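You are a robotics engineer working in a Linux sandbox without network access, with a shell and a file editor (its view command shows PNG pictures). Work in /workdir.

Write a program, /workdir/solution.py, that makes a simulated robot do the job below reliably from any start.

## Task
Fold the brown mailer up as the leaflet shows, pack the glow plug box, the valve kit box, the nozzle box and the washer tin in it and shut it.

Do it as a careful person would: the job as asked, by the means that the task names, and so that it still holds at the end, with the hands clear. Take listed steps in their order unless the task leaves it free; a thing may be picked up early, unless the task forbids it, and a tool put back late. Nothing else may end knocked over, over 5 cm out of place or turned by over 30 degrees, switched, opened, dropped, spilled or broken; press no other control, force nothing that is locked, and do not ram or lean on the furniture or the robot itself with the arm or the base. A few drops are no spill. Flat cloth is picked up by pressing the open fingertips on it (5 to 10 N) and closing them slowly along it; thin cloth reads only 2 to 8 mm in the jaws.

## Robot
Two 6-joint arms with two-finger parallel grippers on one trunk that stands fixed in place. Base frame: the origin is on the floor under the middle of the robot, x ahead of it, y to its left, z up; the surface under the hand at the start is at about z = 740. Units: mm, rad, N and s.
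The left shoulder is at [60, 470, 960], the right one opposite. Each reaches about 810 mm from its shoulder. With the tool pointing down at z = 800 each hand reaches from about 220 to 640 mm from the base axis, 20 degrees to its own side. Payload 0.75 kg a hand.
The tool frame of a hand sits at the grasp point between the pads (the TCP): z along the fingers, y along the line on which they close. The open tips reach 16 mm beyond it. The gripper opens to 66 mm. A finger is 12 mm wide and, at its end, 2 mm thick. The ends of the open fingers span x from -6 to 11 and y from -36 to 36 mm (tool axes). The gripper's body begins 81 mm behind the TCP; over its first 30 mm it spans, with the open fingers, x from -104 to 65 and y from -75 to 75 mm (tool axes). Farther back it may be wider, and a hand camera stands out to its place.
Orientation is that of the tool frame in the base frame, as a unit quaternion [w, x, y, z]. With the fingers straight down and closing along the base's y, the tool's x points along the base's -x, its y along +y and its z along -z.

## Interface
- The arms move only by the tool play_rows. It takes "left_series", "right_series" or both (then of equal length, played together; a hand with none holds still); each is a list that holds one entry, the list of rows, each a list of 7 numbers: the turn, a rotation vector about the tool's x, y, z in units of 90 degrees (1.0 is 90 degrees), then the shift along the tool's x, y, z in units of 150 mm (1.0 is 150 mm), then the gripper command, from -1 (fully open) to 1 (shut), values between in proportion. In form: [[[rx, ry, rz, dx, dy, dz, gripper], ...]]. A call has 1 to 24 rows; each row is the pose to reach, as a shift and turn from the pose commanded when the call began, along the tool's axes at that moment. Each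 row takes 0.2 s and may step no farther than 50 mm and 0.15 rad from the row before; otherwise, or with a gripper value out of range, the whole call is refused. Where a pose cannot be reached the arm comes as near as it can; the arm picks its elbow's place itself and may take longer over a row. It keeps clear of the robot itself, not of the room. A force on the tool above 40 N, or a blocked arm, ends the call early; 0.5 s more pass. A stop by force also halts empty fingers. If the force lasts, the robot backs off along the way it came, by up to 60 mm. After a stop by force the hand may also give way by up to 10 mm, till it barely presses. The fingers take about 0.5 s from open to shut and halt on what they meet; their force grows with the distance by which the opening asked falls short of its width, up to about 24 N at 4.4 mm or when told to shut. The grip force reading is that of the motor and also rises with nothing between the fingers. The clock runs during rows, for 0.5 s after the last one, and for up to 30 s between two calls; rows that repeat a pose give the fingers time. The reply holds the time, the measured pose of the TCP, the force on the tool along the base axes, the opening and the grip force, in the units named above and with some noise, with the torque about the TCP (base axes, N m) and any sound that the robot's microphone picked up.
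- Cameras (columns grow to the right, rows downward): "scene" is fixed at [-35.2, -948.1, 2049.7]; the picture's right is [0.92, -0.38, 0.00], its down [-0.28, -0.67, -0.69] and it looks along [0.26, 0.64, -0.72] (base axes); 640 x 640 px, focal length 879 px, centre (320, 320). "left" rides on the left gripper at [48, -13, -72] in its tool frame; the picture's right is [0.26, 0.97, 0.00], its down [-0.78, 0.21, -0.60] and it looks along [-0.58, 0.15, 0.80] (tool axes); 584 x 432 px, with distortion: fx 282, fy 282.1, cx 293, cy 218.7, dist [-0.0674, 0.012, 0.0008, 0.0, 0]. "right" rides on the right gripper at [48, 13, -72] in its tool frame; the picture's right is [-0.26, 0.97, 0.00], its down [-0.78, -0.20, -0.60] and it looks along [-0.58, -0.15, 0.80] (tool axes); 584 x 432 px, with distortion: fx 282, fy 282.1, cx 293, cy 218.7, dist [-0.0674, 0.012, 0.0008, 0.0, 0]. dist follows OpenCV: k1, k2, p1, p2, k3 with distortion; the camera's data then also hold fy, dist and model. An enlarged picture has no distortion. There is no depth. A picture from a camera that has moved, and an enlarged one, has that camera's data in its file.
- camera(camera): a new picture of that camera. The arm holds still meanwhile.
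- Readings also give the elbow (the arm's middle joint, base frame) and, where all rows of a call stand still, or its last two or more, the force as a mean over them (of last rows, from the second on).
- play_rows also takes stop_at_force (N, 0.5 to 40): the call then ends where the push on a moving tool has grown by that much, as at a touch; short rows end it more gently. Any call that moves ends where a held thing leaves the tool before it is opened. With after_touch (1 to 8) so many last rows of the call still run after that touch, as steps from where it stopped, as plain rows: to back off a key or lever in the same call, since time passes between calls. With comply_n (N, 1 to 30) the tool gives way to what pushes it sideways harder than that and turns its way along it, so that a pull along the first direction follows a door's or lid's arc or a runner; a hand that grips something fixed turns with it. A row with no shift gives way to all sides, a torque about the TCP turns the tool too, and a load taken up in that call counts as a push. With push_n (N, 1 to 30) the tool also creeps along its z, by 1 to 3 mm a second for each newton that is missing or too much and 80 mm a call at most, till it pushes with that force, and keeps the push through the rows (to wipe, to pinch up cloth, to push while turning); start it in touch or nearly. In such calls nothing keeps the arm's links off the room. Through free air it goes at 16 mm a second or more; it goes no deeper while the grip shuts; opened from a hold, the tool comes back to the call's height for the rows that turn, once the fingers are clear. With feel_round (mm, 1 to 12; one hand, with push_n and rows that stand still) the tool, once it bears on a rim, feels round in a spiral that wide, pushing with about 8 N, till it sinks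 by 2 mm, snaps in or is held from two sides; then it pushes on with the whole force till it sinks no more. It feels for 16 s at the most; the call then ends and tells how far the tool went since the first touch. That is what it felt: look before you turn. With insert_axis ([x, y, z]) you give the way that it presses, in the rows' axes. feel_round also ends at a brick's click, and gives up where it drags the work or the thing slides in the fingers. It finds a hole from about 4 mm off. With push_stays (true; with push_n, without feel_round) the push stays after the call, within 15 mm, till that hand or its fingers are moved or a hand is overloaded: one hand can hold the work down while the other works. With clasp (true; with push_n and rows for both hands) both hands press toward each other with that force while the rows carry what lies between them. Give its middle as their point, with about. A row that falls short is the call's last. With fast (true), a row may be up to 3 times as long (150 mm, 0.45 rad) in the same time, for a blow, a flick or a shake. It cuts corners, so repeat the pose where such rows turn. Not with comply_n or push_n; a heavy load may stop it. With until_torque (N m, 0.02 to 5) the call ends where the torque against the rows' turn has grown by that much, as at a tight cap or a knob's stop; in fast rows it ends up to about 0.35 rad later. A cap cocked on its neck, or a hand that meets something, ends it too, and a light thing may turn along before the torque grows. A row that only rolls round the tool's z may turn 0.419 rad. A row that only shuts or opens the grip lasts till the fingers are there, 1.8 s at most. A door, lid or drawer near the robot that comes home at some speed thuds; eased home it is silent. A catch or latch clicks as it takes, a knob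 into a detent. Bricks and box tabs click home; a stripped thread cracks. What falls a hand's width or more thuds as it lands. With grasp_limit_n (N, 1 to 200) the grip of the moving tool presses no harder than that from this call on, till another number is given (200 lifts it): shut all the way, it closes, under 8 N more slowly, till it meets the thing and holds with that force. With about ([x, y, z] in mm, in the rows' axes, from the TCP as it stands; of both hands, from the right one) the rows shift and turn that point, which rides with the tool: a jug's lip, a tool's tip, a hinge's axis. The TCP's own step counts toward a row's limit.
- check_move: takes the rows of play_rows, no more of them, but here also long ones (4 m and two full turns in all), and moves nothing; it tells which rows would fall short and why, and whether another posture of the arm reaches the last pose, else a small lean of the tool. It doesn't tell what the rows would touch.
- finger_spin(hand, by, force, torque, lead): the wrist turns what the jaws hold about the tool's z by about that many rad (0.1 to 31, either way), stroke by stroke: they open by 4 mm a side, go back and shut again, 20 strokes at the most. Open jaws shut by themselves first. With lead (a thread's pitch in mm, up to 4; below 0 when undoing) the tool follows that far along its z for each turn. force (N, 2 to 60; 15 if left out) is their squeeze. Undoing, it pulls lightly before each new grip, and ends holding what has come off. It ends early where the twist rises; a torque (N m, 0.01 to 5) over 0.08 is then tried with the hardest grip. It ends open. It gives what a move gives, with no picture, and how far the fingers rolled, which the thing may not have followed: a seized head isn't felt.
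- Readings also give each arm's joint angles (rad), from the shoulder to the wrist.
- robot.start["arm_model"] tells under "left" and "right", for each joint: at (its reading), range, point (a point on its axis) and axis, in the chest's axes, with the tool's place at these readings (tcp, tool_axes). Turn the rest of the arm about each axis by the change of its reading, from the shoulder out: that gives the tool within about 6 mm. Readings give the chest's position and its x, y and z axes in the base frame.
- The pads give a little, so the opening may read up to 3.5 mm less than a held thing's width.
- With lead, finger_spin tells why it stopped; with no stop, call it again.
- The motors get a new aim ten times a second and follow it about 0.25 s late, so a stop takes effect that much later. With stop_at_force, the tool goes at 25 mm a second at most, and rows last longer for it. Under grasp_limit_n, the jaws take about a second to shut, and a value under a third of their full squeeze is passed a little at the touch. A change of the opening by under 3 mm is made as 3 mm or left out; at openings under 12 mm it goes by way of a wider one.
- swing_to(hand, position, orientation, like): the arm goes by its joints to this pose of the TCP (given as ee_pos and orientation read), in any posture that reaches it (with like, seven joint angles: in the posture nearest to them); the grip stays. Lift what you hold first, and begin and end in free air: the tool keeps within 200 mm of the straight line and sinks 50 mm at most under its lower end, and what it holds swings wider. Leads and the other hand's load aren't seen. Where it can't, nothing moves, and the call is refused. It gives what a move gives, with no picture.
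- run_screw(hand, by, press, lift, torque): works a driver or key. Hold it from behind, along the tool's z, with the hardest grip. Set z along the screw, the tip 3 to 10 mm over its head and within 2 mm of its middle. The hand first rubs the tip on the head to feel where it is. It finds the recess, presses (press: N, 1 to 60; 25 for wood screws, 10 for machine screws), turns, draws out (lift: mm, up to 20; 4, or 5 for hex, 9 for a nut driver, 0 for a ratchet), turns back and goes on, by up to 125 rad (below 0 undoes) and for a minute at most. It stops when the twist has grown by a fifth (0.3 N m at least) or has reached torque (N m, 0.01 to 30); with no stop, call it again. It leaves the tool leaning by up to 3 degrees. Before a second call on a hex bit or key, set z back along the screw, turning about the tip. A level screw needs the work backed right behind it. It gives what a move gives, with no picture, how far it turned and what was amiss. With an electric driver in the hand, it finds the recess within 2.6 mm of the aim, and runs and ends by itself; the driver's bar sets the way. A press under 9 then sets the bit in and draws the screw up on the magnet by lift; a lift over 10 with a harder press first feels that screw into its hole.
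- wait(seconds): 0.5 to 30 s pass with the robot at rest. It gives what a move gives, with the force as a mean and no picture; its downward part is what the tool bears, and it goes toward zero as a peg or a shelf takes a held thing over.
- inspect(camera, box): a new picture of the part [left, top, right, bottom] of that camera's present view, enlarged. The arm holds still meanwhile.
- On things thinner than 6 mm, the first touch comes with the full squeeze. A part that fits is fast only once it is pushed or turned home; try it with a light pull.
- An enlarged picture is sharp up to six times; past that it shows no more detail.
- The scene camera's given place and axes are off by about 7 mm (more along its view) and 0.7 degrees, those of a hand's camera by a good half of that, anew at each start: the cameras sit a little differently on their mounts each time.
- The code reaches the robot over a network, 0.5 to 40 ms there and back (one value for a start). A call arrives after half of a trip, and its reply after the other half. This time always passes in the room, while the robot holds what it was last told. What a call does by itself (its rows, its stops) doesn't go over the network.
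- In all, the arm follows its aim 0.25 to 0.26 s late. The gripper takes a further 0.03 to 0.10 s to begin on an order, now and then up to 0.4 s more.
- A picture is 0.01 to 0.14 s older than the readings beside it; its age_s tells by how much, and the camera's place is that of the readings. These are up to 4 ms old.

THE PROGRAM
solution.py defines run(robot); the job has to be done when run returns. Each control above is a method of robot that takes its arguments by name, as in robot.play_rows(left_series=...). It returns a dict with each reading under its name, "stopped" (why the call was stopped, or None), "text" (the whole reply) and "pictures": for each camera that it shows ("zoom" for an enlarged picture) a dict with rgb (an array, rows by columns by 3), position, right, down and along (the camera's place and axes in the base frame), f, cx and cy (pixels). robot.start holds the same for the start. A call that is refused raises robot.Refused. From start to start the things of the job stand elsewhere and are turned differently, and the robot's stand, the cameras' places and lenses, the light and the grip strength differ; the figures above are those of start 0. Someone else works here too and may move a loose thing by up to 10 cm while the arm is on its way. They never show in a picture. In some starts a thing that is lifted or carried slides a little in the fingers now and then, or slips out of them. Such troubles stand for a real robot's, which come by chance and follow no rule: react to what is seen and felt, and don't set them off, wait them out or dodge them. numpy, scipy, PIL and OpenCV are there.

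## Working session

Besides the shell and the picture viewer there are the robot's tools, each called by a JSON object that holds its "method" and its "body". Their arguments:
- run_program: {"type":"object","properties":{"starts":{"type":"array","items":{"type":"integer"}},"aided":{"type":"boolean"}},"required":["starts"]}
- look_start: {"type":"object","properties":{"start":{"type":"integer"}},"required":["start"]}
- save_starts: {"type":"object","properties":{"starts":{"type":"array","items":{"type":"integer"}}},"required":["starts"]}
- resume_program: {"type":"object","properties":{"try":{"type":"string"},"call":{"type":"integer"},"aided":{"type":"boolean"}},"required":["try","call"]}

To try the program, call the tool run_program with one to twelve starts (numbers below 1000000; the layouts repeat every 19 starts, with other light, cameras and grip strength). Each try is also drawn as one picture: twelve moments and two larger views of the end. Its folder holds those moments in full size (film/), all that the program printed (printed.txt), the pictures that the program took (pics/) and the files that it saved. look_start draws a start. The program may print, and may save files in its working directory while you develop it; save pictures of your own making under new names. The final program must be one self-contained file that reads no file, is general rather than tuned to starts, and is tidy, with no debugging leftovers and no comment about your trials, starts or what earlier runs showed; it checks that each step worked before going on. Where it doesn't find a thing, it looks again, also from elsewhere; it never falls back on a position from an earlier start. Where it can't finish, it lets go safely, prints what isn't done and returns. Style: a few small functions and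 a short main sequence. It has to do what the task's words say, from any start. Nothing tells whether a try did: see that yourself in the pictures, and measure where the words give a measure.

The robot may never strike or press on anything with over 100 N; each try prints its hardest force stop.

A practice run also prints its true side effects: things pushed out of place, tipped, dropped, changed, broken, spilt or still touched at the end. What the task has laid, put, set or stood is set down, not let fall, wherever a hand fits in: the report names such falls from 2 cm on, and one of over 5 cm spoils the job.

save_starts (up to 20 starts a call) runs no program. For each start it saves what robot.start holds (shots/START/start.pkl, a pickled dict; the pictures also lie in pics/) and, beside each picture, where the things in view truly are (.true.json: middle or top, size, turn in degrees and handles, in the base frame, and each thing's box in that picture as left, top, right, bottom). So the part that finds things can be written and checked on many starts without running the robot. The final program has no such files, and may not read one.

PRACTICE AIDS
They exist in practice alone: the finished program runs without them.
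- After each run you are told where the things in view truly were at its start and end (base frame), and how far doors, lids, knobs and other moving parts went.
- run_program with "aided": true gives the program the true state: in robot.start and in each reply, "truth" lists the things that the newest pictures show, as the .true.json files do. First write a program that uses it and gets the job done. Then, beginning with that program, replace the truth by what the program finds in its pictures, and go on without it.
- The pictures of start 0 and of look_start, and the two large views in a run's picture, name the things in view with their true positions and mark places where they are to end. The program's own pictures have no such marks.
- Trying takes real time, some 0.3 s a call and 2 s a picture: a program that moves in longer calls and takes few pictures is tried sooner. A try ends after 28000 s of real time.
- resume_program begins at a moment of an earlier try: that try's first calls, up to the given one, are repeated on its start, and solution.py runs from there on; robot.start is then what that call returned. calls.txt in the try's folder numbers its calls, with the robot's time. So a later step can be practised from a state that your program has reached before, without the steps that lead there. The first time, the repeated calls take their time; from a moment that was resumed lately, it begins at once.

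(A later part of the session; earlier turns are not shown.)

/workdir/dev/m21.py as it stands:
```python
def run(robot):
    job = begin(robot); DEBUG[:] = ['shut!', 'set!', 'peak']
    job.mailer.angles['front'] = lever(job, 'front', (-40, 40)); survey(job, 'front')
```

```bash
cd /workdir/dev; wc -l base.py see.py job.py plan.py fold.py sides.py items.py pack.py lid.py place.py main.py dbg.py m20.py m21.py; cat mk.sh; cat base.py
```

```text
  191 base.py
  275 see.py
  195 job.py
  134 plan.py
  278 fold.py
  104 sides.py
   59 items.py
  146 pack.py
   92 lid.py
  126 place.py
   44 main.py
  132 dbg.py
    6 m20.py
    3 m21.py
 1785 total
#!/bin/bash
# mk.sh main.py [run mark]...
cd /workdir/dev; cat base.py see.py job.py plan.py fold.py sides.py items.py pack.py lid.py place.py main.py dbg.py $1 > /workdir/solution.py; shift
[ -n "$1" ] && echo "STATES = []" >> /workdir/solution.py
while [ -n "$1" ]; do d=$(ls -d /workdir/runs/$1* | head -1); python3 -c "
import json; s=json.load(open('$d/mark_$2.json')); s['id']='$1 $2'; open('/workdir/solution.py','a').write('\nSTATES.append(%r)\n'%s); print('$(basename $d)', s['n'])"; shift 2; done
python3 -m py_compile /workdir/solution.py; rm -rf /workdir/__pycache__
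import re
from contextlib import suppress
from copy import copy
from itertools import product

import cv2
import numpy as np
from scipy import ndimage
from scipy.optimize import least_squares
from scipy.spatial.distance import cdist
from scipy.spatial.transform import Rotation, Slerp

TABLE, BOARD = 740.0, 752.0
TIP = np.array([3.0, 0.0, 15.5])
UP = np.array([0.0, 0.0, 1.0])
REST = np.array([300.0, 440.0, 1020.0])
FINGER = np.array([[x, y, z] for z, xs, ys in ((0, (-6, 6), (0, 2.5)), (-70, (-28, 28), (0, 26))) for x in xs for y in ys], float)
DOWN = np.diag([-1.0, 1.0, -1.0])
GIVE = np.array([10.0, 3.35, 3.0, 15.0, 12.0, 70.0]) * 1e-3


class Failed(Exception):
    """A step that could not be done."""


def vec(*a):
    return np.array(a, float)


def turn(v):
    return Rotation.from_rotvec(v).as_matrix()


def rotvec(R):
    return Rotation.from_matrix(R).as_rotvec()


def Rz(deg):
    c, s = np.cos(np.radians(deg)), np.sin(np.radians(deg))
    return np.array([[c, -s, 0], [s, c, 0], [0, 0, 1]])


def Rx(deg):
    return Rz(deg)[[2, 0, 1]][:, [2, 0, 1]]


def Ry(deg):
    return Rz(deg)[[1, 2, 0]][:, [1, 2, 0]]


def cross(a, b):
    return a[..., [1, 2, 0]] * b[..., [2, 0, 1]] - a[..., [2, 0, 1]] * b[..., [1, 2, 0]]


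class Arm:
    """One arm. Poses are those of the point between the fingertips, corrected by the joints' zero errors."""

    def __init__(self, name, start):
        model, six = start["arm_model"][name], [0, 1, 3, 4, 5, 6]
        chest = vec(*start["chest position"])
        self.name, self.side = name, 1 if name == "left" else -1
        self.q0, self.limits = np.array(model["at"])[six], np.array(model["range"])[six]
        self.points, axes = np.array(model["point"])[six] + chest, np.array(model["axis"], float)[six]
        self.axes = axes / np.linalg.norm(axes, axis=1)[:, None]
        self.R0 = Rotation.from_matrix(np.array(model["tool_axes"]).T).as_matrix()
        self.p0 = np.array(model["tcp"]) + chest + self.R0 @ TIP
        self.zero, self.offset, self.taken_from = np.zeros(6), np.zeros(3), ()
        tip, _, _, (_, shoulder, elbow, _, wrist, _) = self.chain(np.zeros(6))
        upper = elbow - shoulder
        self.wrist, self.links = tip - wrist, (np.linalg.norm(upper), np.linalg.norm(wrist - elbow), np.arctan2(upper[0], upper[2]))
        self.read(start)
        self.resync()
        view = View(start["pictures"][name])
        self.mount = self.lens = (self.R0.T @ (view.p - self.p0), self.R0.T @ view.R)

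    def read(self, reply):
        R = Rotation.from_quat(np.roll(reply[self.name + "_orientation"], -1)).as_matrix()
        self.reply, self.tcp, self.opening = reply, (vec(*reply[self.name + "_ee_pos"]), R), reply[self.name + "_opening"]
        self.raw = self.solve(self.tcp[0] + R @ TIP + self.offset, R, np.delete(reply[self.name + "_joint angles"], 2))[0]

    def resync(self):
        self.aim, self.load, self.gap, self.lean = self.q, np.zeros(3), self.opening, np.zeros(6)
        self.cmd = self.order(self.aim, self.load)

    @property
    def q(self):
        return self.raw + self.zero

    @property
    def pose(self):
        return self.chain(self.q)[:2]

    def chain(self, q):
        """Tip position, tool axes, joint axes and joint points."""
        R, t, axes, points = np.eye(3), np.zeros(3), [], []
        for E, axis, point in zip(turn(self.axes * (q - self.q0)[:, None]), self.axes, self.points):
            axes.append(R @ axis)
            points.append(R @ point + t)
            t, R = t + R @ (point - E @ point), R @ E
        return R @ self.p0 + t + self.offset, R @ self.R0, np.array(axes), np.array(points) + self.offset

    def eye(self, q):
        """Place and axes of the hand's camera."""
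        p, R = self.chain(q)[:2]
        return p + R @ self.lens[0], R @ self.lens[1]

    def solve(self, p, R, q=None):
        """Joint angles for a pose or for many, with the wrist bent as in q, and the least room (rad) that they leave."""
        (x, y, z), (upper, fore, crook) = (p - R @ self.wrist - self.points[1] - self.offset).T, self.links
        bend, s = (x * x + y * y + z * z - upper ** 2 - fore ** 2) / (2 * upper * fore), 1 if q is None or q[4] >= 0 else -1
        bearing, elbow = np.arctan2(y, x), np.arccos(np.clip(bend, -1, 1))
        rise = np.arctan2(np.hypot(x, y), z) - np.arctan2(fore * np.sin(elbow), upper + fore * np.cos(elbow))
        M = (turn(np.multiply.outer(-rise - elbow, (0, 1, 0))) @ turn(np.multiply.outer(-bearing, UP)) @ R).T
        q = vec(-self.side * bearing, rise - crook, elbow + crook, -self.side * np.arctan2(s * M[2, 1], s * M[2, 0]),
                s * np.arccos(np.clip(M[2, 2], -1, 1)), -self.side * np.arctan2(s * M[1, 2], -s * M[0, 2])).T
        low, high = self.limits.T + self.zero
        return q, np.minimum(np.minimum(q - low, high - q).min(-1), elbow - 0.2 + np.minimum(0, 1 - bend))

    def order(self, q, load):
        """The TCP pose to command so that the sagging, sticking joints end at q and press with load."""
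        p, R, axes, points = self.chain(q)
        weight = lambda at, kg: -9.81e-3 * kg * cross(axes, at - points)[:, 2]
        torque = (weight((points[1] + points[2]) / 2, 0.8) * vec(0, 1, 0, 0, 0, 0)
                  + weight((points[2] + points[4]) / 2, 0.75) * vec(0, 1, 1, 0, 0, 0)
                  + weight(p - R @ vec(13, 0, 130), 0.9) - cross(axes, p - points) @ load / 1000)
        sag = GIVE * torque + vec(0, -0.0037, 0, 0, -0.001, 0)
        friction = vec(4.6, 3 + 1.25 * abs(torque[1]), 7.6, 2, 2, 5) * 1e-3
        p, R = self.chain(q - self.zero - sag + friction * self.lean)[:2]
        return p - R @ TIP - self.offset, R


class Rig:
    """Both arms and the calls that move them."""

    def __init__(self, robot):
        self.robot, self.heard = robot, ""
        self.left, self.right = self.arms = [Arm(name, robot.start) for name in ("left", "right")]

    def take(self, reply):
        for arm in self.arms:
            arm.read(reply)
        self.heard += reply["text"]
        return reply

    def trace(self, arm, ways, step, q=None):
        """Joint angles, opening and load for each row along waypoints (position, axes, opening, load)."""
        q = arm.aim if q is None else q
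        (p, R), gap, load, rows = arm.chain(q)[:2], arm.gap, arm.load, []
        for way in ways:
            p1, R1, gap1, load1 = [b if a is None else a for a, b in zip((*way, *[None] * 4), (p, R, gap, load))]
            d = rotvec(R.T @ R1)
            n = int(max(1, np.ceil(np.linalg.norm(p1 - p) / step), np.ceil(np.linalg.norm(d) / min(0.11, step / 90)),
                        np.ceil(np.linalg.norm(load1 - load) / 8)))
            for f in np.arange(1, n + 1) / n:
                before, (q, room) = q, arm.solve(p + (p1 - p) * f, R @ turn(d * f), q)
                if room < 0.03 or np.abs(q - before).max() > 0.8:
                    raise Failed(f"the {arm.name} hand cannot reach {np.round(p1)}")
                rows.append((q, gap + (gap1 - gap) * f, load + (load1 - load) * f))
            p, R, gap, load = p1, R1, gap1, load1
        return rows

    def play(self, arm, rows, **options):
        """Runs rows of joint angles, opening and load."""
        while rows:
            (p0, R0), out = arm.cmd, []
            for q, arm.gap, arm.load in rows[:24]:
                arm.lean, arm.aim = np.clip(arm.lean + (q - arm.aim) / 0.002, -1, 1), q
                p, R = arm.cmd = arm.order(q, arm.load)
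                out.append(np.r_[rotvec(R0.T @ R) / (np.pi / 2), R0.T @ (p - p0) / 150, np.clip(1 - arm.gap / 33, -1, 1)].tolist())
            reply = self.take(self.robot.play_rows(**{arm.name + "_series": [out]}, **options))
            let_slip = re.search(r"row (\d+).*left the tool", reply["stopped"] or "")
            if let_slip:
                self.swing(arm, rows[int(let_slip[1]) - 1][0])
            elif reply["stopped"] or "out of reach" in reply["text"]:
                arm.resync()
                raise Failed(f"the {arm.name} hand was stopped ({reply['stopped'] or 'out of reach'})")
            rows = rows[int(let_slip[1]) - 1 if let_slip else 24:]

    def move(self, arm, *ways, step=30, rest=0, **options):
        rows = self.trace(arm, ways, step)
        self.play(arm, rows + rows[-1:] * rest, **options)

    def wait(self, seconds):
        self.take(self.robot.wait(seconds=seconds))

    def swing(self, arm, q):
        """Goes straight to joint angles. Unlike rows, this sets the commanded pose outright."""
        arm.lean, arm.aim, arm.load = np.sign(q - arm.q), q, np.zeros(3)
        p, R = arm.cmd = arm.order(q, arm.load)
        self.take(self.robot.swing_to(hand=arm.name, position=p.tolist(), like=np.insert(q, 2, 0).tolist(),
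                                      orientation=np.roll(Rotation.from_matrix(R).as_quat(), 1).tolist()))
```

```bash
cd /workdir/dev; cat fold.py
```

```text
def loose(job):
    angles = job.mailer.angles
    return [name for name in NAMES if angles["back" if name == "lid" else name] > 3 and name not in job.locked]


def refit(job, view, mailer, names=()):
    m, _ = fit(view, mailer.levelled(), dict.fromkeys([*names, *loose(job)], 6), (20, 12, 7, 4, 3, 2), (5, 5, 2, 0.008, 0.008, 0.02))
    index, matched = view.matched
    weight = 1 + 3 * np.isin(RIM_PANEL[index], [NAMES.index(name) for name in names]) * visible(view, m, index)[1] if len(index) else index
    quality = weight @ matched / max(weight.sum(), 30)
    for name in names:
        telling = ((RIM[index] - PANELS[name][1]) @ PANELS[name][2]) ** 2 * (RIM_PANEL[index] == NAMES.index(name))
        m.doubts[name] = max(m.doubts[name], 4 * (telling @ matched < 0.3 * telling.sum()))
    log('look', round(quality, 2), view.matched[1].sum(), job.mailer.R.T @ (m.p - job.mailer.p), round(m.bearing - job.mailer.bearing, 1))
    overlay(view, m, '%03d' % job.robot.n)
    return m, quality


def look(job, arm):
    """Sets the mailer's place right by what the hand sees from where it is. Tells whether the mailer may still be there."""
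    view = job.picture(arm)
    mailer, quality = refit(job, view, job.mailer)
    if quality > 0.45:
        job.mailer = mailer
    return quality > 0.25 or len(view.matched[0]) < 60 or FAKE(job)


def arrive(job, arm, q, laden=False):
    go(job, arm, q, laden)
    if job.real and not look(job, arm):
        raise Failed("the mailer is not where it was")


def vantage(job, arm, names, tried):
    """Takes the hand to a new place from which its camera sees the mailer well, and the named panels best."""
    def worth(k):
        view.p, view.R = arm.eye(q[k])
        seen, clear = visible(view, job.mailer, among)
        uv = view.project(P)
        n = (view.project(P + cross(out, normal)) - uv)[:, ::-1] * (1, -1)
        J = ((view.project(nudged) - uv) * n).sum(2) * seen * (0.3 + clear) / (np.linalg.norm(n, axis=1) + 1e-6)
        doubt = np.diag(np.linalg.inv(J @ J.T / 16 + np.eye(len(J))))[:3 + len(names)]
        return -np.log(doubt + 0.015).sum() - cost[k]

    view, among = View(job.robot.start["pictures"][arm.name], arm.eye(arm.q)), slice(None, None, 3)
    view.hide_fingers(*arm.pose, 66)
    (P, out, normal), angles = (a[among] for a in job.mailer.rim(view.p)), job.mailer.angles
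    nudged = np.array([job.mailer.bent({name: angles.get(name, 0) + 4}).rim(view.p)[0][among] for name in dict.fromkeys(["dx", "dy", "turn", *names, *loose(job)])])
    target = np.mean([P.mean(0)] + [job.mailer.frame(name)[0] for name in names], 0)
    p = job.station(arm, target, HANDS, 320)
    q, room = arm.solve(p, HANDS, arm.aim)
    cost = strain(q, room) + np.linalg.norm(q - arm.aim, axis=1) / 6 + crowding(job, arm, p, HANDS, 66, job.mailer, (), 30)
    cost += 3 * (0.8 + HANDS[:, 2] @ arm.mount[1][:, 2]).clip(0)
    cost += sum((2 - np.linalg.norm(p + HANDS @ arm.mount[0] - eye, axis=1) / 90).clip(0, 1) * 3 for eye in tried)
    usable = np.flatnonzero(cost < cost.min() + 1)
    go(job, arm, q[max(usable[::len(usable) // 60 + 1], key=worth)])


def study(job, views, names):
    """The mailer as the last of some pictures shows it, and how well it fits; the named creases may be far from what was thought."""
    mailer, quality = refit(job, views[-1], job.mailer, names)
    if quality < 0.75:
        rough = overlap(views, job.mailer.levelled(), {"dx": 40, "dy": 40, "turn": 12, **dict.fromkeys(names, 35 / max(1, len(names)) ** 0.3)})
        return max((mailer, quality), refit(job, views[-1], rough, names), key=lambda found: found[1])
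    return mailer, quality


def survey(job, *names):
    """Finds the mailer's place anew from good viewpoints, and measures the named creases."""
    if not job.real:
        return
    views, unclear = [], names
    for k in range(5):
        vantage(job, job.arm, unclear, [view.p for view in views])
        views.append(job.picture(job.arm))
        mailer, quality = study(job, views[-2:], unclear)
        for name in unclear: log('gauge', name, round(mailer.angles[name]), round(mailer.doubts[name], 1), T(job, name)[name])
        if quality > 0.6 - 0.04 * k:
            job.mailer, unclear = mailer, [name for name in unclear if mailer.doubts[name] > 2 + 1.4 * k]
            if not unclear:
                return
    raise Failed("the mailer could not be made out")


def lever(job, name, spots):
    """With one fingertip pressed down behind the crease and the other at the panel's edge, the hand rolls and raises the panel."""
    def pose(place, roll, gap=66, up=0, press=0, squeeze=0, out=0):
        (spot, spin, skew, pitch), (p, R) = place, job.mailer.bent({name: 0}).frame(name)
        axes = Ry(-roll) @ Rz(skew) @ Rx(pitch) @ Rz(spin) @ DOWN
        tip = vec(out - back, spot, 1.5 + up + abs(pitch) / 12) + gap / 2 * np.sign(axes[0, 1]) * axes[:, 1] * (1, -1, 1)
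        return p + R @ (tip + fix), R @ axes, gap - squeeze, -press * UP

    def build(most, *place):
        return ([pose(place, 0, up=60)] + [pose(place, roll, gap, 4 * (roll < 0)) for roll in (-7, most / 2, most)],
                [job.mailer.bent({name: start + most * k / 2}) for k in (0, 0, 1, 2)])

    arm, start, fix = job.arm, job.mailer.angles[name], np.zeros(3)
    span = width(name) * np.cos(np.radians(start)) + start / 40
    back = min(12, 66 - span)
    gap, tight = back + span, min(8, back - 3)
    unbacked = {spot: 3 * (job.bench.support(pose((spot, 90, 0, 0), 0, out=45)[0]) < 15) for spot in spots}
    options = [((50 - most + abs(skew) + abs(pitch) / 2) / 10 + unbacked[spot], most, spot, spin, skew, pitch)
               for most, spot, spin, skew, pitch in product((50, 44, 38), spots, (90, -90), (0, -10, 10), (0, -8, 8, -16, 16))]
    (most, *place), like = choose(job, arm, build, options, [name])
    out = width(name) + back - 60 - start / 8
    arrive(job, arm, arm.solve(*pose(place, -2, up=25 + start, out=out)[:2], like)[0])
    job.move(arm, pose(place, 3, up=10, out=out))
    job.move(arm, *[pose(place, roll, 66, 0, press, out=out) for roll, press in ((3, 0), (3, 12), (-1.2, 24))], step=4)
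    job.move(arm, pose(place, -1.2, 60, 0, 24, 10, out), step=2, rest=1, grasp_limit_n=9); dbg(job, 'shut')
    (p, R), (crease, axes), found = arm.pose, job.mailer.bent({name: 0}).frame(name), arm.opening
    fix[0] = (p - crease) @ axes[:, 0] + abs(R[:, 1] @ axes[:, 0]) * (found / 2 - gap) + back; log('edge', found, round(fix[0], 1))
    job.move(arm, pose(place, -2.6, found, 0, 13, out=gap - found), pose(place, -7, found, 4.5, 13, out=gap - found),
             *[pose(place, -7, gap, 5, 13)] * 3, pose(place, -2.6, gap, 0, 13), pose(place, -2.4, gap, 0, 27), step=4); dbg(job, 'set')
    job.move(arm, pose(place, -2.4, gap, 0, 27, min(6, tight)), pose(place, -2, gap, 0, 27, min(6, tight))); dbg(job, 'shut')
    job.move(arm, *[pose(place, roll, gap, 0, 27, min(6 + roll / 25, tight)) for roll in (0, *np.linspace(4, most, 9), most)],
             pose(place, most - 5, gap, 0, 22, min(6, tight)), pose(place, most - 10, press=15), pose(place, most / 2, press=6), step=10); dbg(job, 'peak')
    job.move(arm, pose(place, most / 4), pose(place, 0, up=8, out=3), pose(place, 0, up=62, out=6), grasp_limit_n=200)
    return min(start + 18, 36)


def bear(job, arm, spot, gap, force, stances, touched=(), ahead=()):
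    """Presses both fingertips on a spot of the mailer, clear of the states that lie ahead. Stances are (cost, lean, its bearing)."""
    def pose(lean, toward, spin, up=0, press=0):
        return job.mailer.at(*spot) + (up + 5 * np.sin(np.radians(lean))) * UP, job.mailer.R @ hand(lean, toward, toward + spin), gap, -press * UP

    def build(*stance):
        return [pose(*stance, up) for up in (70, 0, *[0] * len(ahead))], [job.mailer.bent(state) for state in ({}, {}, *ahead)]

    stance, like = choose(job, arm, build, [(*stance, spin) for stance in stances for spin in (0, 180)], touched)
    arrive(job, arm, like)
    job.move(arm, pose(*stance, 55), pose(*stance, 6), step=20)
    job.move(arm, pose(*stance), pose(*stance, 0, force), step=4, rest=2)


def let_go(job, arm):
    p, R = arm.chain(arm.aim)[:2]
    job.move(arm, (p, R, None, np.zeros(3)), (p + 3 * UP,), (p + 10 * UP,), (p + 90 * UP,))


def withdraw(job, arm, distance):
    """Draws the hand back along its fingers, or as nearly so as the arm can."""
    p, R = arm.chain(arm.aim)[:2]
    for way in (-R[:, 2], (UP - R[:, 2]) / 1.7, UP):
        with suppress(Failed):
            return job.move(arm, (p - 15 * R[:, 2],), (p + distance * way,))


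def steps(course, size):
    """Crease angles along a course, which gives a list of angles for each crease, at most size degrees apart."""
    keys = np.array(list(course.values()), float).T
    rows = [keys[:1]] + [np.linspace(a, b, int(np.abs(b - a).max() / size) + 2)[1:] for a, b in zip(keys, keys[1:])]
    return [dict(zip(course, row)) for row in np.vstack(rows)]


def twist(job, name, grips, course, touched=()):
    """Grips a panel by its faces and takes the creases along a course. Grips are (cost, u, v, slant in the panel's plane)."""
    def pose(angles, u, v, slant, flip, gap=0, out=0):
        p, R = first.bent(angles).frame(name)
        axes = R @ Rz(slant) @ Ry(-90) @ Rz(90 * flip)
        return p + R @ vec(u, v, 0) - out * axes[:, 2], axes, gap

    def astride(out, u, v, *rest):
        R, (p, axes) = pose(states[0], u, v, *rest)[1], first.frame(name)
        spread = (width(name) - u) * axes[:, 0] @ R[:, 1]
        p, gap = p + axes @ vec(u, v, 0) + R @ vec(0, spread / 2, out * (u - width(name) - 25)), abs(spread) + 26
        return p + max(0, TABLE + 1 - placed(jaws(gap), p, R)[:, 2].min()) * UP, R, gap

    def build(*grip):
        return [astride(1.3, *grip), astride(0, *grip)] + [pose(s, *grip) for s in states], [first.bent(s) for s in [{}, {}] + states]

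    arm, first, states = job.arm, job.mailer, steps(course, 28)
    grip, like = choose(job, arm, build, [(*g, flip) for g in grips for flip in (1, -1)], [name, *touched])
    arrive(job, arm, like)
    first = job.mailer
    job.move(arm, astride(1, *grip), astride(0, *grip), step=12)
    job.move(arm, pose(states[0], *grip, 16), step=5, rest=1)
    job.move(arm, pose(states[0], *grip), rest=3, grasp_limit_n=200); log('gripped', arm.opening)
    fine = steps({k: v[:-1] for k, v in course.items()}, 6)
    for k in range(0, len(fine), 8):
        if arm.opening < 0.8:
            raise Failed(f"the {name} panel is not in the grip")
        job.move(arm, *[pose(s, *grip) for s in fine[k:k + 8]], step=10)
        job.mailer = first.bent(fine[k:k + 4][-1])
    job.move(arm, (), rest=5)
    job.move(arm, *[pose(s, *grip) for s in steps({k: v[-2:] for k, v in course.items()}, 9)], pose(states[-1], *grip, 30), rest=2)
    job.mailer = first.bent(states[-1])
    withdraw(job, arm, 100 - grip[0])


def against(mailer, name, u, v, R):
    """Where the shut fingers touch a panel's outer face u from its crease, or else its far edge, and how steeply they meet that edge."""
    (p, axes), far = mailer.frame(name), width(name)
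    x, y, z = np.moveaxis(axes.T @ R, -1, 0)
    ahead = cross(vec(0, 1, 0), z) / (np.hypot(z[..., :1], z[..., 2:]) + 1e-6)
    half = lambda way, k: abs((x * way).sum(-1, keepdims=True)) * (5 + 0.3 * k) + abs((y * way).sum(-1, keepdims=True)) * (2.4 + 0.4 * k)
    tip, flank = (half(ahead, k) * ahead - k * z for k in (0, far - u))
    steep = np.arctan2((flank - tip)[..., 2:], (flank - tip)[..., :1]).clip(0)
    local = np.where(steep > 0, vec(far, 0, 0) - flank * (1, 0, 1), (u - tip) * (1, 0, 0) - half(UP, 0) * UP)
    return p + (local + vec(0, v, -1.5)) @ axes.T, steep[..., 0]


def sweep(job, name, spots, course, release, touched=(), dwell=3):
    """Pushes a panel's outer face along a course with the shut fingers, and eases it back to the share release of the way.

    Spots are (cost, u, v); like the creases' angles, u and v may be lists of values along the way."""
    def state(f, spot):
        now = lambda values: np.interp(f, np.linspace(0, 1, np.size(values)), np.ravel(values))
        return job.mailer.bent({k: now(v) for k, v in course.items()}), name, *map(now, spot)

    def stage(m, *spot, out=0):
        p, steep = against(m, *spot, HANDS)
        lifting = (0.95 - np.radians(m.angles[name]) - steep).clip(0) * (name == "front")
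        rubbing = (0.5 - off_fingers(p, HANDS, 0, cloud(m, [name, *touched]))).clip(0)
        return p - out * HANDS[..., 2], steep + 8 * (steep - 1.25).clip(0) + 8 * lifting + rubbing / 2, min(out, 66), m

    def route(own, *spot):
        cost, hands, like = thread(job, arm, [stage(*state(0, spot), out=70)] + [stage(*state(f, spot)) for f in keys], [name, *touched])
        return own + cost, spot, Slerp(keys, Rotation.from_matrix(hands[1:])), like

    def pose(f, off=0, out=0):
        R, (m, *rest) = hands(f).as_matrix(), state(f, spot)
        return against(m, *rest, R)[0] - off * m.frame(name)[1][:, 2] * (1, 1, 0) - out * R[:, 2], R, 0, -m.angles.get("press", 0) * UP

    arm, span = job.arm, sum(np.abs(np.diff(v)).sum() for v in course.values())
    keys, fine = (np.linspace(0, 1, int(span / size) + 2) for size in (16, 6))
    cost, spot, hands, like = min((route(*s) for s in spots), key=lambda r: r[0])
    job.costs.append(cost)
    if cost > 4:
        raise Failed(f"the {arm.name} hand has no way to fold the {name}")
    arrive(job, arm, like)
    job.move(arm, (None, None, 0), (), (), pose(0, 4, 20), pose(0, 4), step=14)
    for part in np.array_split(fine, PARTS[0]):
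        job.move(arm, *map(pose, part), step=15); dbg(job, 'sweep')
        if 'parts' in DEBUG: show(job, ''); cam(job)
    job.wait(dwell); dbg(job, 'peak')
    job.move(arm, *map(pose, fine[fine > release][::-2]), pose(release, 4), step=20)
    withdraw(job, arm, 70)


def roll_over(job, side):
    """One finger bends the inner wall over the ears while the other backs the outer wall, till the two walls are pinched together."""
    def state(row):
        return job.mailer.bent(dict(zip(names, row)))

    def pose(row, v, pitch, flip, out=0):
        (p, R), (foot, wall) = state(row).frame(names[2]), state(row).frame(names[0])
        axes = job.mailer.R @ Rz(90 if side == "L" else -90) @ Ry(row[4]) @ Rx(pitch)
        across = axes[:, 0]
        tip = p + R @ vec(row[3], v, -1.5 + 2.4 * min(0, R[:, 2] @ across))
        gap = min(66, ((tip - foot) @ wall[:, 2] + 1.5) / max(0.01, -wall[:, 2] @ across) + row[5])
        return tip + across * gap / 2 + out * axes[:, 2], axes @ Rz(90 * flip) @ DOWN, gap

    def build(*option):
        return [pose(course[0], *option, 50)] + [pose(row, *option) for row in course], [job.mailer, *map(state, course)]

    arm, names = job.arm, [part + side for part in ("outer", "top", "inner")]
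    outer, top, inner = (job.mailer.angles[name] for name in names)
    course = np.array([(outer - 6, top, inner, 36, 50, 12), (outer + 5, 62, 40, 36, 50, 9), (outer + 15, 62, 40, 36, 42, 0), (89, 62, 40, 38, 22, 0),
                       (90, 80, 52, 38, 4, 0), (90, 88, 62, 36, -4, 0), (90, 82, 84, 32, -4, 0)])
    option, like = choose(job, arm, build, [(abs(v) / 60 + abs(pitch) / 40, v, pitch, flip) for v, pitch, flip in
                                            product(range(-30, 31, 15), range(-30, 31, 6), (1, -1))], names + ["front ear" + side, "back ear" + side])
    arrive(job, arm, like)
    job.move(arm, pose(course[0], *option), step=15)
    fine = np.vstack([np.linspace(a, b, 5)[1:] for a, b in zip(course, course[1:])])
    for part in np.array_split(fine, PARTS[0]):
        job.move(arm, *[pose(row, *option) for row in part], step=10)
        if 'parts' in DEBUG: show(job, '')
    job.heard = ""
    for first in (6, 10, 3, 8, 12):
        clicked, rolls = "click" in job.heard, ((first, 18, 0), (first, 0, 0), (0, 0, 22), (-8, 0, 24), (-15, 0, 24))
        job.move(arm, (None, None, 18, 0 * UP), *[(*pose((90, 80, 100, 33, roll, 0), *option)[:2], gap, -force * UP) for roll, gap, force in rolls], step=6, rest=1); tab(job, 'stroke')
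        if clicked:
            break
    job.move(arm, (None, None, 0, 0 * UP))
    job.move(arm, (None, None, 40), rest=2); tab(job, 'free')
    job.move(arm, (*pose(course[-1], *option, 80)[:2], 66))
```

```bash
cd /workdir/dev; cat job.py plan.py
```

```text
def hand(lean=0.0, toward=0.0, spin=0.0):
    """Tool axes: the body leans toward a bearing and, unleaned, the camera's side faces the bearing spin."""
    return turn(Rz(toward) @ vec(0, np.radians(lean), 0)) @ Rz(spin + 180) @ DOWN


class Job(Rig):
    """The robot with what it knows of the mailer, the table and the things still to be packed."""

    real = True

    def __init__(self, robot):
        super().__init__(robot)
        self.mailer, self.bench, self.arm, self.locked, self.costs = None, None, self.left, [], []
        self.things, self.vacated, self.held = [Thing(*row) for row in THINGS], [], None

    def picture(self, arm):
        view = View(self.robot.camera(camera=arm.name)["pictures"][arm.name])
        R = view.R @ arm.mount[1].T
        arm.raw = arm.solve(view.p - R @ arm.mount[0] + arm.offset, R, arm.raw)[0]
        view.p, view.R = arm.eye(arm.q)
        view.hide_fingers(*arm.pose, arm.opening, *arm.taken_from[2:])
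        return view

    def station(self, arm, target, R, distance):
        """The tip's place from which the camera has the target a little above the middle of its picture."""
        return target - R @ (arm.mount[0] + distance * arm.mount[1] @ vec(0, -0.17, 0.985))


class Rehearsal(Job):
    """A copy of the job in which the arms move in thought alone."""

    real = False

    def __init__(self, job, mailer):
        vars(self).update(vars(job), arms=[copy(arm) for arm in job.arms], mailer=mailer.bent({}), locked=list(job.locked), costs=[0],
                          things=[copy(thing) for thing in job.things], vacated=list(job.vacated))
        self.arm, self.left, self.right = self.arms[0], *self.arms

    def play(self, arm, rows, **options):
        arm.aim, arm.gap, arm.load = rows[-1]
        arm.raw, arm.opening, self.heard = arm.aim - arm.zero, max(arm.gap, 2), "click"

    def swing(self, arm, q):
        self.play(arm, [(q, 66, np.zeros(3))])

    def wait(self, seconds):
        pass


def park(job, arm):
    q = arm.solve(REST * (1, arm.side, 1), hand(0, 0, 180))[0]
    if np.abs(q - arm.aim).max() > 0.02:
        if job.bench:
            go(job, arm, q)
        job.swing(arm, q)


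def make_room(job, arm):
    park(job, job.right if arm is job.left else job.left)


def find_mailer(job):
    for arm in job.arms:
        park(job, arm)
    for _ in range(3):
        view = View(job.robot.camera(camera="scene")["pictures"]["scene"])
        rough = search(view, Mailer(None, None), (420, 100), 400, np.arange(-180, 180, 4.0))
        mailer, quality = fit(view, rough, {}, (8, 5, 3, 2), (30, 30, 0.1, 0.012, 0.012, 0.1))
        if quality > 0.2:
            job.mailer = Mailer(mailer.p, Rz(mailer.bearing))
            return
    raise Failed("the flat mailer was not found")


def solve_zeros(arm, sights, first):
    """Fits the joints' zero errors and the mailer's place to the sights."""
    def model(x):
        return Mailer(first.p + vec(*x[6:8], 0) * 50, Rz(x[8] * 10) @ first.R, first.angles)

    def misses(x):
        mailer, out = model(x), [x]
        for raw, p, R in sights:
            p1, R1 = arm.eye(raw + x[:6] * 0.05)
            out += [(p1 + R1 @ p - mailer.at(50, 0)) / 0.8, rotvec(R1 @ R @ mailer.R.T) / 0.004]
        return np.concatenate(out)

    x = least_squares(misses, np.zeros(9), loss="soft_l1", f_scale=2).x
    arm.zero = x[:6] * 0.05
    return model(x), np.abs(misses(x)[9:]).max()


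def outlooks(job, arm, count):
    """Joint angles from which the hand's camera sees the blank, as unlike each other as they can be."""
    found, target = [], job.mailer.at(50, 0)
    for lean, toward, spin, distance in product((0, 20, 38), range(0, 360, 45), range(0, 360, 20), (290, 380)):
        R = hand(lean, toward, spin)
        p = job.station(arm, target, R, distance)
        (q, room), body = arm.solve(p, R), p + BODY @ R.T
        if room > 0.15 and q[4] > 0.3 and p[2] > TABLE + 125 and 230 < body[:, 0].min() and body[:, 0].max() < target[0] + 170:
            found.append((q, distance))
    chosen = []
    while found and len(chosen) < count:
        chosen.append(max(found, key=lambda f: min([np.linalg.norm(f[0] - q) for q in chosen or [arm.q]]) / f[1])[0])
    return sorted(chosen, key=lambda q: q[5])


def calibrate(job, arm):
    """Learns the arm's errors from pictures of the flat blank taken in several postures."""
    sights, views = [], []
    for q in outlooks(job, arm, 7):
        job.swing(arm, q)
        view = job.picture(arm)
        views.append((view, arm.raw))
        rough = search(view, job.mailer, job.mailer.p, 140, job.mailer.bearing + np.arange(-12, 13, 1.5))
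        for reaches in ((24, 16, 10, 6, 4, 3, 2), (40, 30, 24, 16, 10, 6, 4, 3, 2)):
            seen, quality = fit(view, rough, {}, reaches, (20, 20, 15, 0.06, 0.06, 0.06))
            overlay(view, seen, '%03d' % job.robot.n)
            if quality > QMIN[0]:
                sights.append((arm.raw, view.R.T @ (seen.at(50, 0) - view.p), view.R.T @ seen.R))
                if len(sights) > 2:
                    fit_lens(arm, [v.picture for v, _ in views])
                job.mailer, worst = solve_zeros(arm, sights, job.mailer)
                log('cal', round(quality, 2), job.mailer.p, round(job.mailer.bearing, 1), round(worst, 1), arm.zero*1000)
                break
        else: log('miss', round(quality, 2))
    arm.aim = arm.q
    park(job, arm); log('lens', arm.lens[0] - arm.mount[0])
    if arm.lens is arm.mount or len(sights) < 3 or worst > 12:
        raise Failed(f"the {arm.name} hand's camera could not make out the flat mailer")
    for view, raw in views:
        view.p, view.R = arm.eye(raw + arm.zero)
    return [view for view, _ in views]


class Bench:
    """A map of the table round the flat blank: its near edge, how far each spot is from other things, and how high these may be."""

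    def __init__(self, views, mailer):
        self.corner, seen, green, wood = mailer.p[:2] - 500, 1e-3, 0, 0
        for view in views:
            uv, middle = view.chart(mailer.p, 500, 4), view.chart(mailer.p, 50, 4)
            card = np.median(sample(view.rgb, middle)[sample(view.free, middle) > 0.99], 0)
            (r, g, b), free = np.log(sample(view.rgb, uv) / card + 1e-3).transpose(2, 0, 1), sample(view.free, uv) > 0.99
            seen = seen + free
            green = green + (free & (np.abs(g - r - 0.45) < 0.2) & (np.abs(b - g) < 0.15) & (g > -1.2))
            wood = wood + (free & (np.abs(g - r) < 0.12) & (np.abs(b - g) < 0.13) & (np.abs(g + 0.3) < 0.45))
        blank, green = np.zeros(seen.shape, "u1"), ndimage.binary_opening(green / seen > 0.5)
        for _, _, _, outline in PANELS.values():
            cv2.fillConvexPoly(blank, np.round([(mailer.at(*p)[:2] - self.corner)[::-1] / 4 for p in outline]).astype("i4"), 1)
        near = ndimage.distance_transform_edt(1 - blank)
        bare = largest(ndimage.binary_fill_holes(ndimage.binary_closing(green | (blank > 0), iterations=3)))
        spots = np.argwhere(bare & green) * 4 + self.corner
        self.inward = min((Rz(a)[:2, 0] for a in np.arange(-40, 40, 0.5)), key=lambda n: np.ptp(np.percentile(spots @ n, [0.3, 4])))
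        self.edge = np.percentile(spots @ self.inward, 0.3)
        depth = self.support(np.indices(bare.shape).transpose(1, 2, 0) * 4 + self.corner)
        things = ndimage.binary_opening(~bare & (depth > 8), iterations=2)
        self.clear = 4 * (ndimage.distance_transform_edt(~things) - ndimage.distance_transform_edt(things))
        self.board = largest(ndimage.binary_opening(things & (wood / seen > 0.5) & (near < 40) & (depth < 300), iterations=2))
        self.height = np.where(ndimage.distance_transform_edt(~self.board) < 25, np.clip(-1.5 * self.clear, 12, 34), np.clip(25 - 1.3 * self.clear, 42, 110))

    def support(self, P):
        """How far in from the table's near edge points lie."""
        return P[..., :2] @ self.inward - self.edge

    def read(self, grid, P):
        i = np.round((P[..., :2] - self.corner) / 4).astype(int).clip(0, len(grid) - 1)
        return grid[i[..., 0], i[..., 1]]

    def level(self, p):
        """Notes that nothing higher than the board lies round a place."""
        near = np.linalg.norm(np.indices(self.height.shape).transpose(1, 2, 0) * 4 + self.corner - p[:2], axis=2) < 110
        self.height[near] = 12

    def aside(self, P):
        """How far points lie from the things on the table and the robot's stand."""
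        z = P[..., 2] - TABLE
        return np.minimum(np.maximum(P[..., 0] - 190, np.minimum(z - 120, P[..., 0] - 110)), np.maximum(self.read(self.clear, P), z - self.read(self.height, P)))

    def headroom(self, P):
        return np.minimum(P[..., 2] - TABLE, self.aside(P))


def get_ready(job):
    """Finds the blank, learns both arms' errors and maps the table."""
    find_mailer(job)
    views, place = calibrate(job, job.right), job.mailer.p
    more = calibrate(job, job.left)
    if np.linalg.norm(job.mailer.p - place) > 55:
        raise Failed("the two hands do not see the mailer in the same place")
    job.right.offset = job.mailer.p - place; log('offset', job.right.offset)
    for view in views:
        view.p = view.p + job.right.offset
    job.bench = Bench(views + more, job.mailer)


def dots(outline, step=8):
    """Points spread over a panel and along its outline."""
    grid = product(*[np.arange(a + step / 2, b, step) for a, b in zip(outline.min(0), outline.max(0))])
    rim = [p for a, b in zip(outline, np.roll(outline, -1, 0)) for p in np.linspace(a, b, int(np.linalg.norm(b - a) / step) + 1, endpoint=False)]
    return np.array([(*p, 1.5) for p in rim + [p for p in grid if cv2.pointPolygonTest(outline.astype("f4"), p, True) > 3]])


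DOTS = [dots(panel[3]) for panel in PANELS.values()]
BLOCKS = np.array([[(-22, 17), (-75, 75), (-115, -88)], [(17, 61), (-25, 25), (-108, -87)],
                   [(-40, 25), (-30, 30), (-265, -113)], [(-115, -40), (-24, 24), (-153, -112)]], "f4")
BODY = np.array([p for block in BLOCKS for p in product(*[np.linspace(a, b, int((b - a) / 60) + 2) for a, b in block])])
HANDS = np.array([hand(lean, toward, spin) for lean in (0, 14, 28, 40, 50, 62, 75) for toward in range(0, 360 if lean else 1, 20 if lean > 20 else 45)
                  for spin in range(0, 360, 15)])
UPRIGHT = [(lean / 60, lean, toward) for lean in (0, 12, 24) for toward in range(0, 360, 30)]


def jaws(gap):
    """The corners of the fingers."""
    return np.array([(x, s * (y + gap / 2), z) for z, xs, ys in ((0, (-5, 5), (0, 2.4)), (-62, (-28, 20), (5, 27))) for x in xs for y in ys for s in (1, -1)])


def placed(points, p, R):
    return np.asarray(p)[..., None, :] + points @ np.swapaxes(R, -1, -2)


def cloud(mailer, names):
    """Points on those parts of the named panels that stand above the table."""
    P = np.vstack([D @ R.T + t for name, D, R, t in zip(NAMES, DOTS, *mailer.frames()) if name in names] + [UP * 9999])
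    return P[P[:, 2] > TABLE + 8]


def seen_from(p, R, P):
    """The x, y and z of points in the tool's axes, for one pose or for many."""
    return [R[..., k].astype("f4") @ P.T.astype("f4") - (R[..., k] * p).sum(-1, keepdims=True).astype("f4") for k in range(3)]


def off_body(p, R, P):
    """How near the points come to the hand's body."""
    x, y, z = seen_from(p, R, P)
    return np.min([np.maximum(np.maximum(abs(x - m[0]) - h[0], abs(y - m[1]) - h[1]), abs(z - m[2]) - h[2]).min(-1)
                   for m, h in zip(BLOCKS.mean(2), np.ptp(BLOCKS, axis=2) / 2)], 0)


def off_fingers(p, R, gap, P):
    """How near the points come to the fingers."""
    far = np.linalg.norm(P - np.reshape(p, (-1, 3)).mean(0), axis=1) - np.ptp(np.reshape(p, (-1, 3)), axis=0).max()
    x, y, z = seen_from(p, R, P[far <= max(110, far.min())])
    f = (z / -62).clip(0, 1)
    return np.maximum(np.maximum(abs(x + 4 * f) - 5 - 19 * f, abs(abs(y) - gap / 2 - 1.2 - 14.8 * f) - 1.2 - 9.8 * f), abs(z + 44) - 44).min(-1)


def crowding(job, arm, p, R, gap, mailer, touched=(), berth=5, shared=True):
    """A cost for each pose that grows as the hand nears the room's things, the other hand and panels it is not to touch."""
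    other, wide = job.right if arm is job.left else job.left, min(3.2 * berth, max(15, berth))
    rival = placed(np.vstack([BODY, jaws(other.opening)]), *other.pose) + 9999 * (not shared)
    clear = [(job.bench.headroom(placed(BODY, p, R)).min(-1) - 4) / 18,
             job.bench.headroom(placed(jaws(gap), p, R)).min(-1) / berth + 1.2 * (berth < 6),
             np.minimum(off_body(p, R, rival), off_fingers(p, R, gap, rival)) / 25 - 0.5,
             off_body(p, R, cloud(mailer, NAMES)[::2]) / wide - 0.15,
             off_fingers(p, R, gap, cloud(mailer, set(NAMES) - set(touched))) / berth - 0.3]
    CLEAR[:] = clear
    return 4 * (1 - np.min(clear, 0).clip(-1, 1)) ** 2


def strain(q, room):
    """A cost that grows as the arm nears the limits of its joints or a straight wrist."""
    bend = q[..., 4]
    return np.max([0.2 * (bend < 0), 1 - room / 0.5, 1 - abs(bend) / 0.7, 99 * ((room < 0.08) | (abs(bend) < 0.2))], 0)


def choose(job, arm, build, options, touched=()):
    """The option that suits the arm best, with the joint angles it begins at. Each option begins with its own cost."""
    best = (6, None, None)
    for (own, *option), bend in product(sorted(options), (1, -1)):
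        if own >= best[0]:
            break
        ways, mailers = build(*option)
        solved = [arm.solve(p, R, np.full(6, bend)) for p, R, *_ in ways]
        cost = own + max(strain(*s) for s in solved) + 9 * (np.abs(np.diff([q for q, _ in solved], axis=0)) > 1.3).any()
        if cost < best[0] and (cost := cost + max(crowding(job, arm, *w[:3], m, touched) for w, m in zip(ways, mailers))) < best[0]:
            best = (cost, option, solved[0][0])
    log('choose', round(best[0], 2), best[1])
    if best[0] > 4: explain(job, arm, build, ([best[1]] if best[1] else []) + [o[1:] for o in sorted(options)[:2]], touched)
    if best[1] is None:
        raise Failed(f"the {arm.name} hand has no way to get there")
    job.costs.append(best[0])
    return best[1:]


def thread(job, arm, stages, touched=()):
    """Picks one of HANDS for each stage (positions, own costs, opening, mailer), so that the arm passes easily through them all."""
    total, before, picks = np.zeros(1), None, []
    for p, own, gap, mailer in stages:
        q, room = map(np.concatenate, zip(*[arm.solve(p, HANDS, np.full(6, bend)) for bend in (1, -1)]))
        cost = np.tile(own, 2) + strain(q, room)
        index = np.flatnonzero(cost < cost.min() + 6)
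        q, cost, index = q[index], cost[index], index % len(HANDS)
        once, again = np.unique(index, return_inverse=True)
        cost += crowding(job, arm, p[once], HANDS[once], gap, mailer, touched)[again]
        step = np.zeros((len(q), 1)) if before is None else cdist(q, before, "sqeuclidean") + 9 * (np.outer(q[:, 4], before[:, 4]) < 0)
        step = total + 1.5 * step + 4 * step ** 2
        picks.append((index, step.argmin(1), q, cost))
        total, before = cost + step.min(1), q
    k, chosen = total.argmin(), []
    for index, back, q, cost in picks[::-1]:
        chosen.insert(0, (HANDS[index[k]], q[k], cost[k]))
        k = back[k]
    log('thread', round(total.min(), 2), [(round(float(c[2]), 1), *leaning(job, c[0])) for c in chosen])
    return total.min() / len(stages), [c[0] for c in chosen], chosen[0][1]


def go(job, arm, q, laden=False):
    """Takes the hand to joint angles above the work, by the lowest clear way."""
    def leg(a, b, step):
        n = int(max(np.abs(b - a)[:5] @ vec(500, 500, 400, 200, 240), np.abs(b - a).sum() * 200) / step) + 1
        return [a + (b - a) * k / n for k in range(1, n + 1)]

    def path(lift, step):
        a, b = np.clip([arm.aim - lift, q - lift], *(arm.limits + (0.08, -0.08)).T + arm.zero)
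        return leg(arm.aim, a, step / 2) + leg(a, b, step) + leg(b, q, step / 2)

    def crowded(lift):
        p, R = map(np.array, zip(*[arm.chain(a)[:2] for a in path(lift, 40)]))
        return crowding(job, arm, p, R, 66, job.mailer, (), 25 + 10 * laden).sum() + lift[1] * (1 + 9 * laden)

    if not job.real:
        return job.swing(arm, q)
    mark(job, str(job.robot.n), True)
    lift = min((vec(0, a, -a * b, 0, 0, 0) for a, b in ((0, 0), (0.12, 0), (0.25, 0), (0.4, 0), (0.3, 0.5), (0.55, 0.5))), key=crowded)
    log('go', lift[1:3], round(crowded(lift), 1), len(path(lift, 70)))
    rows = [(a, arm.gap if k < 2 or laden else 66, np.zeros(3)) for k, a in enumerate(path(lift, 70 - 30 * laden) + [q] * 2)]
    job.play(arm, rows, fast=True)
```

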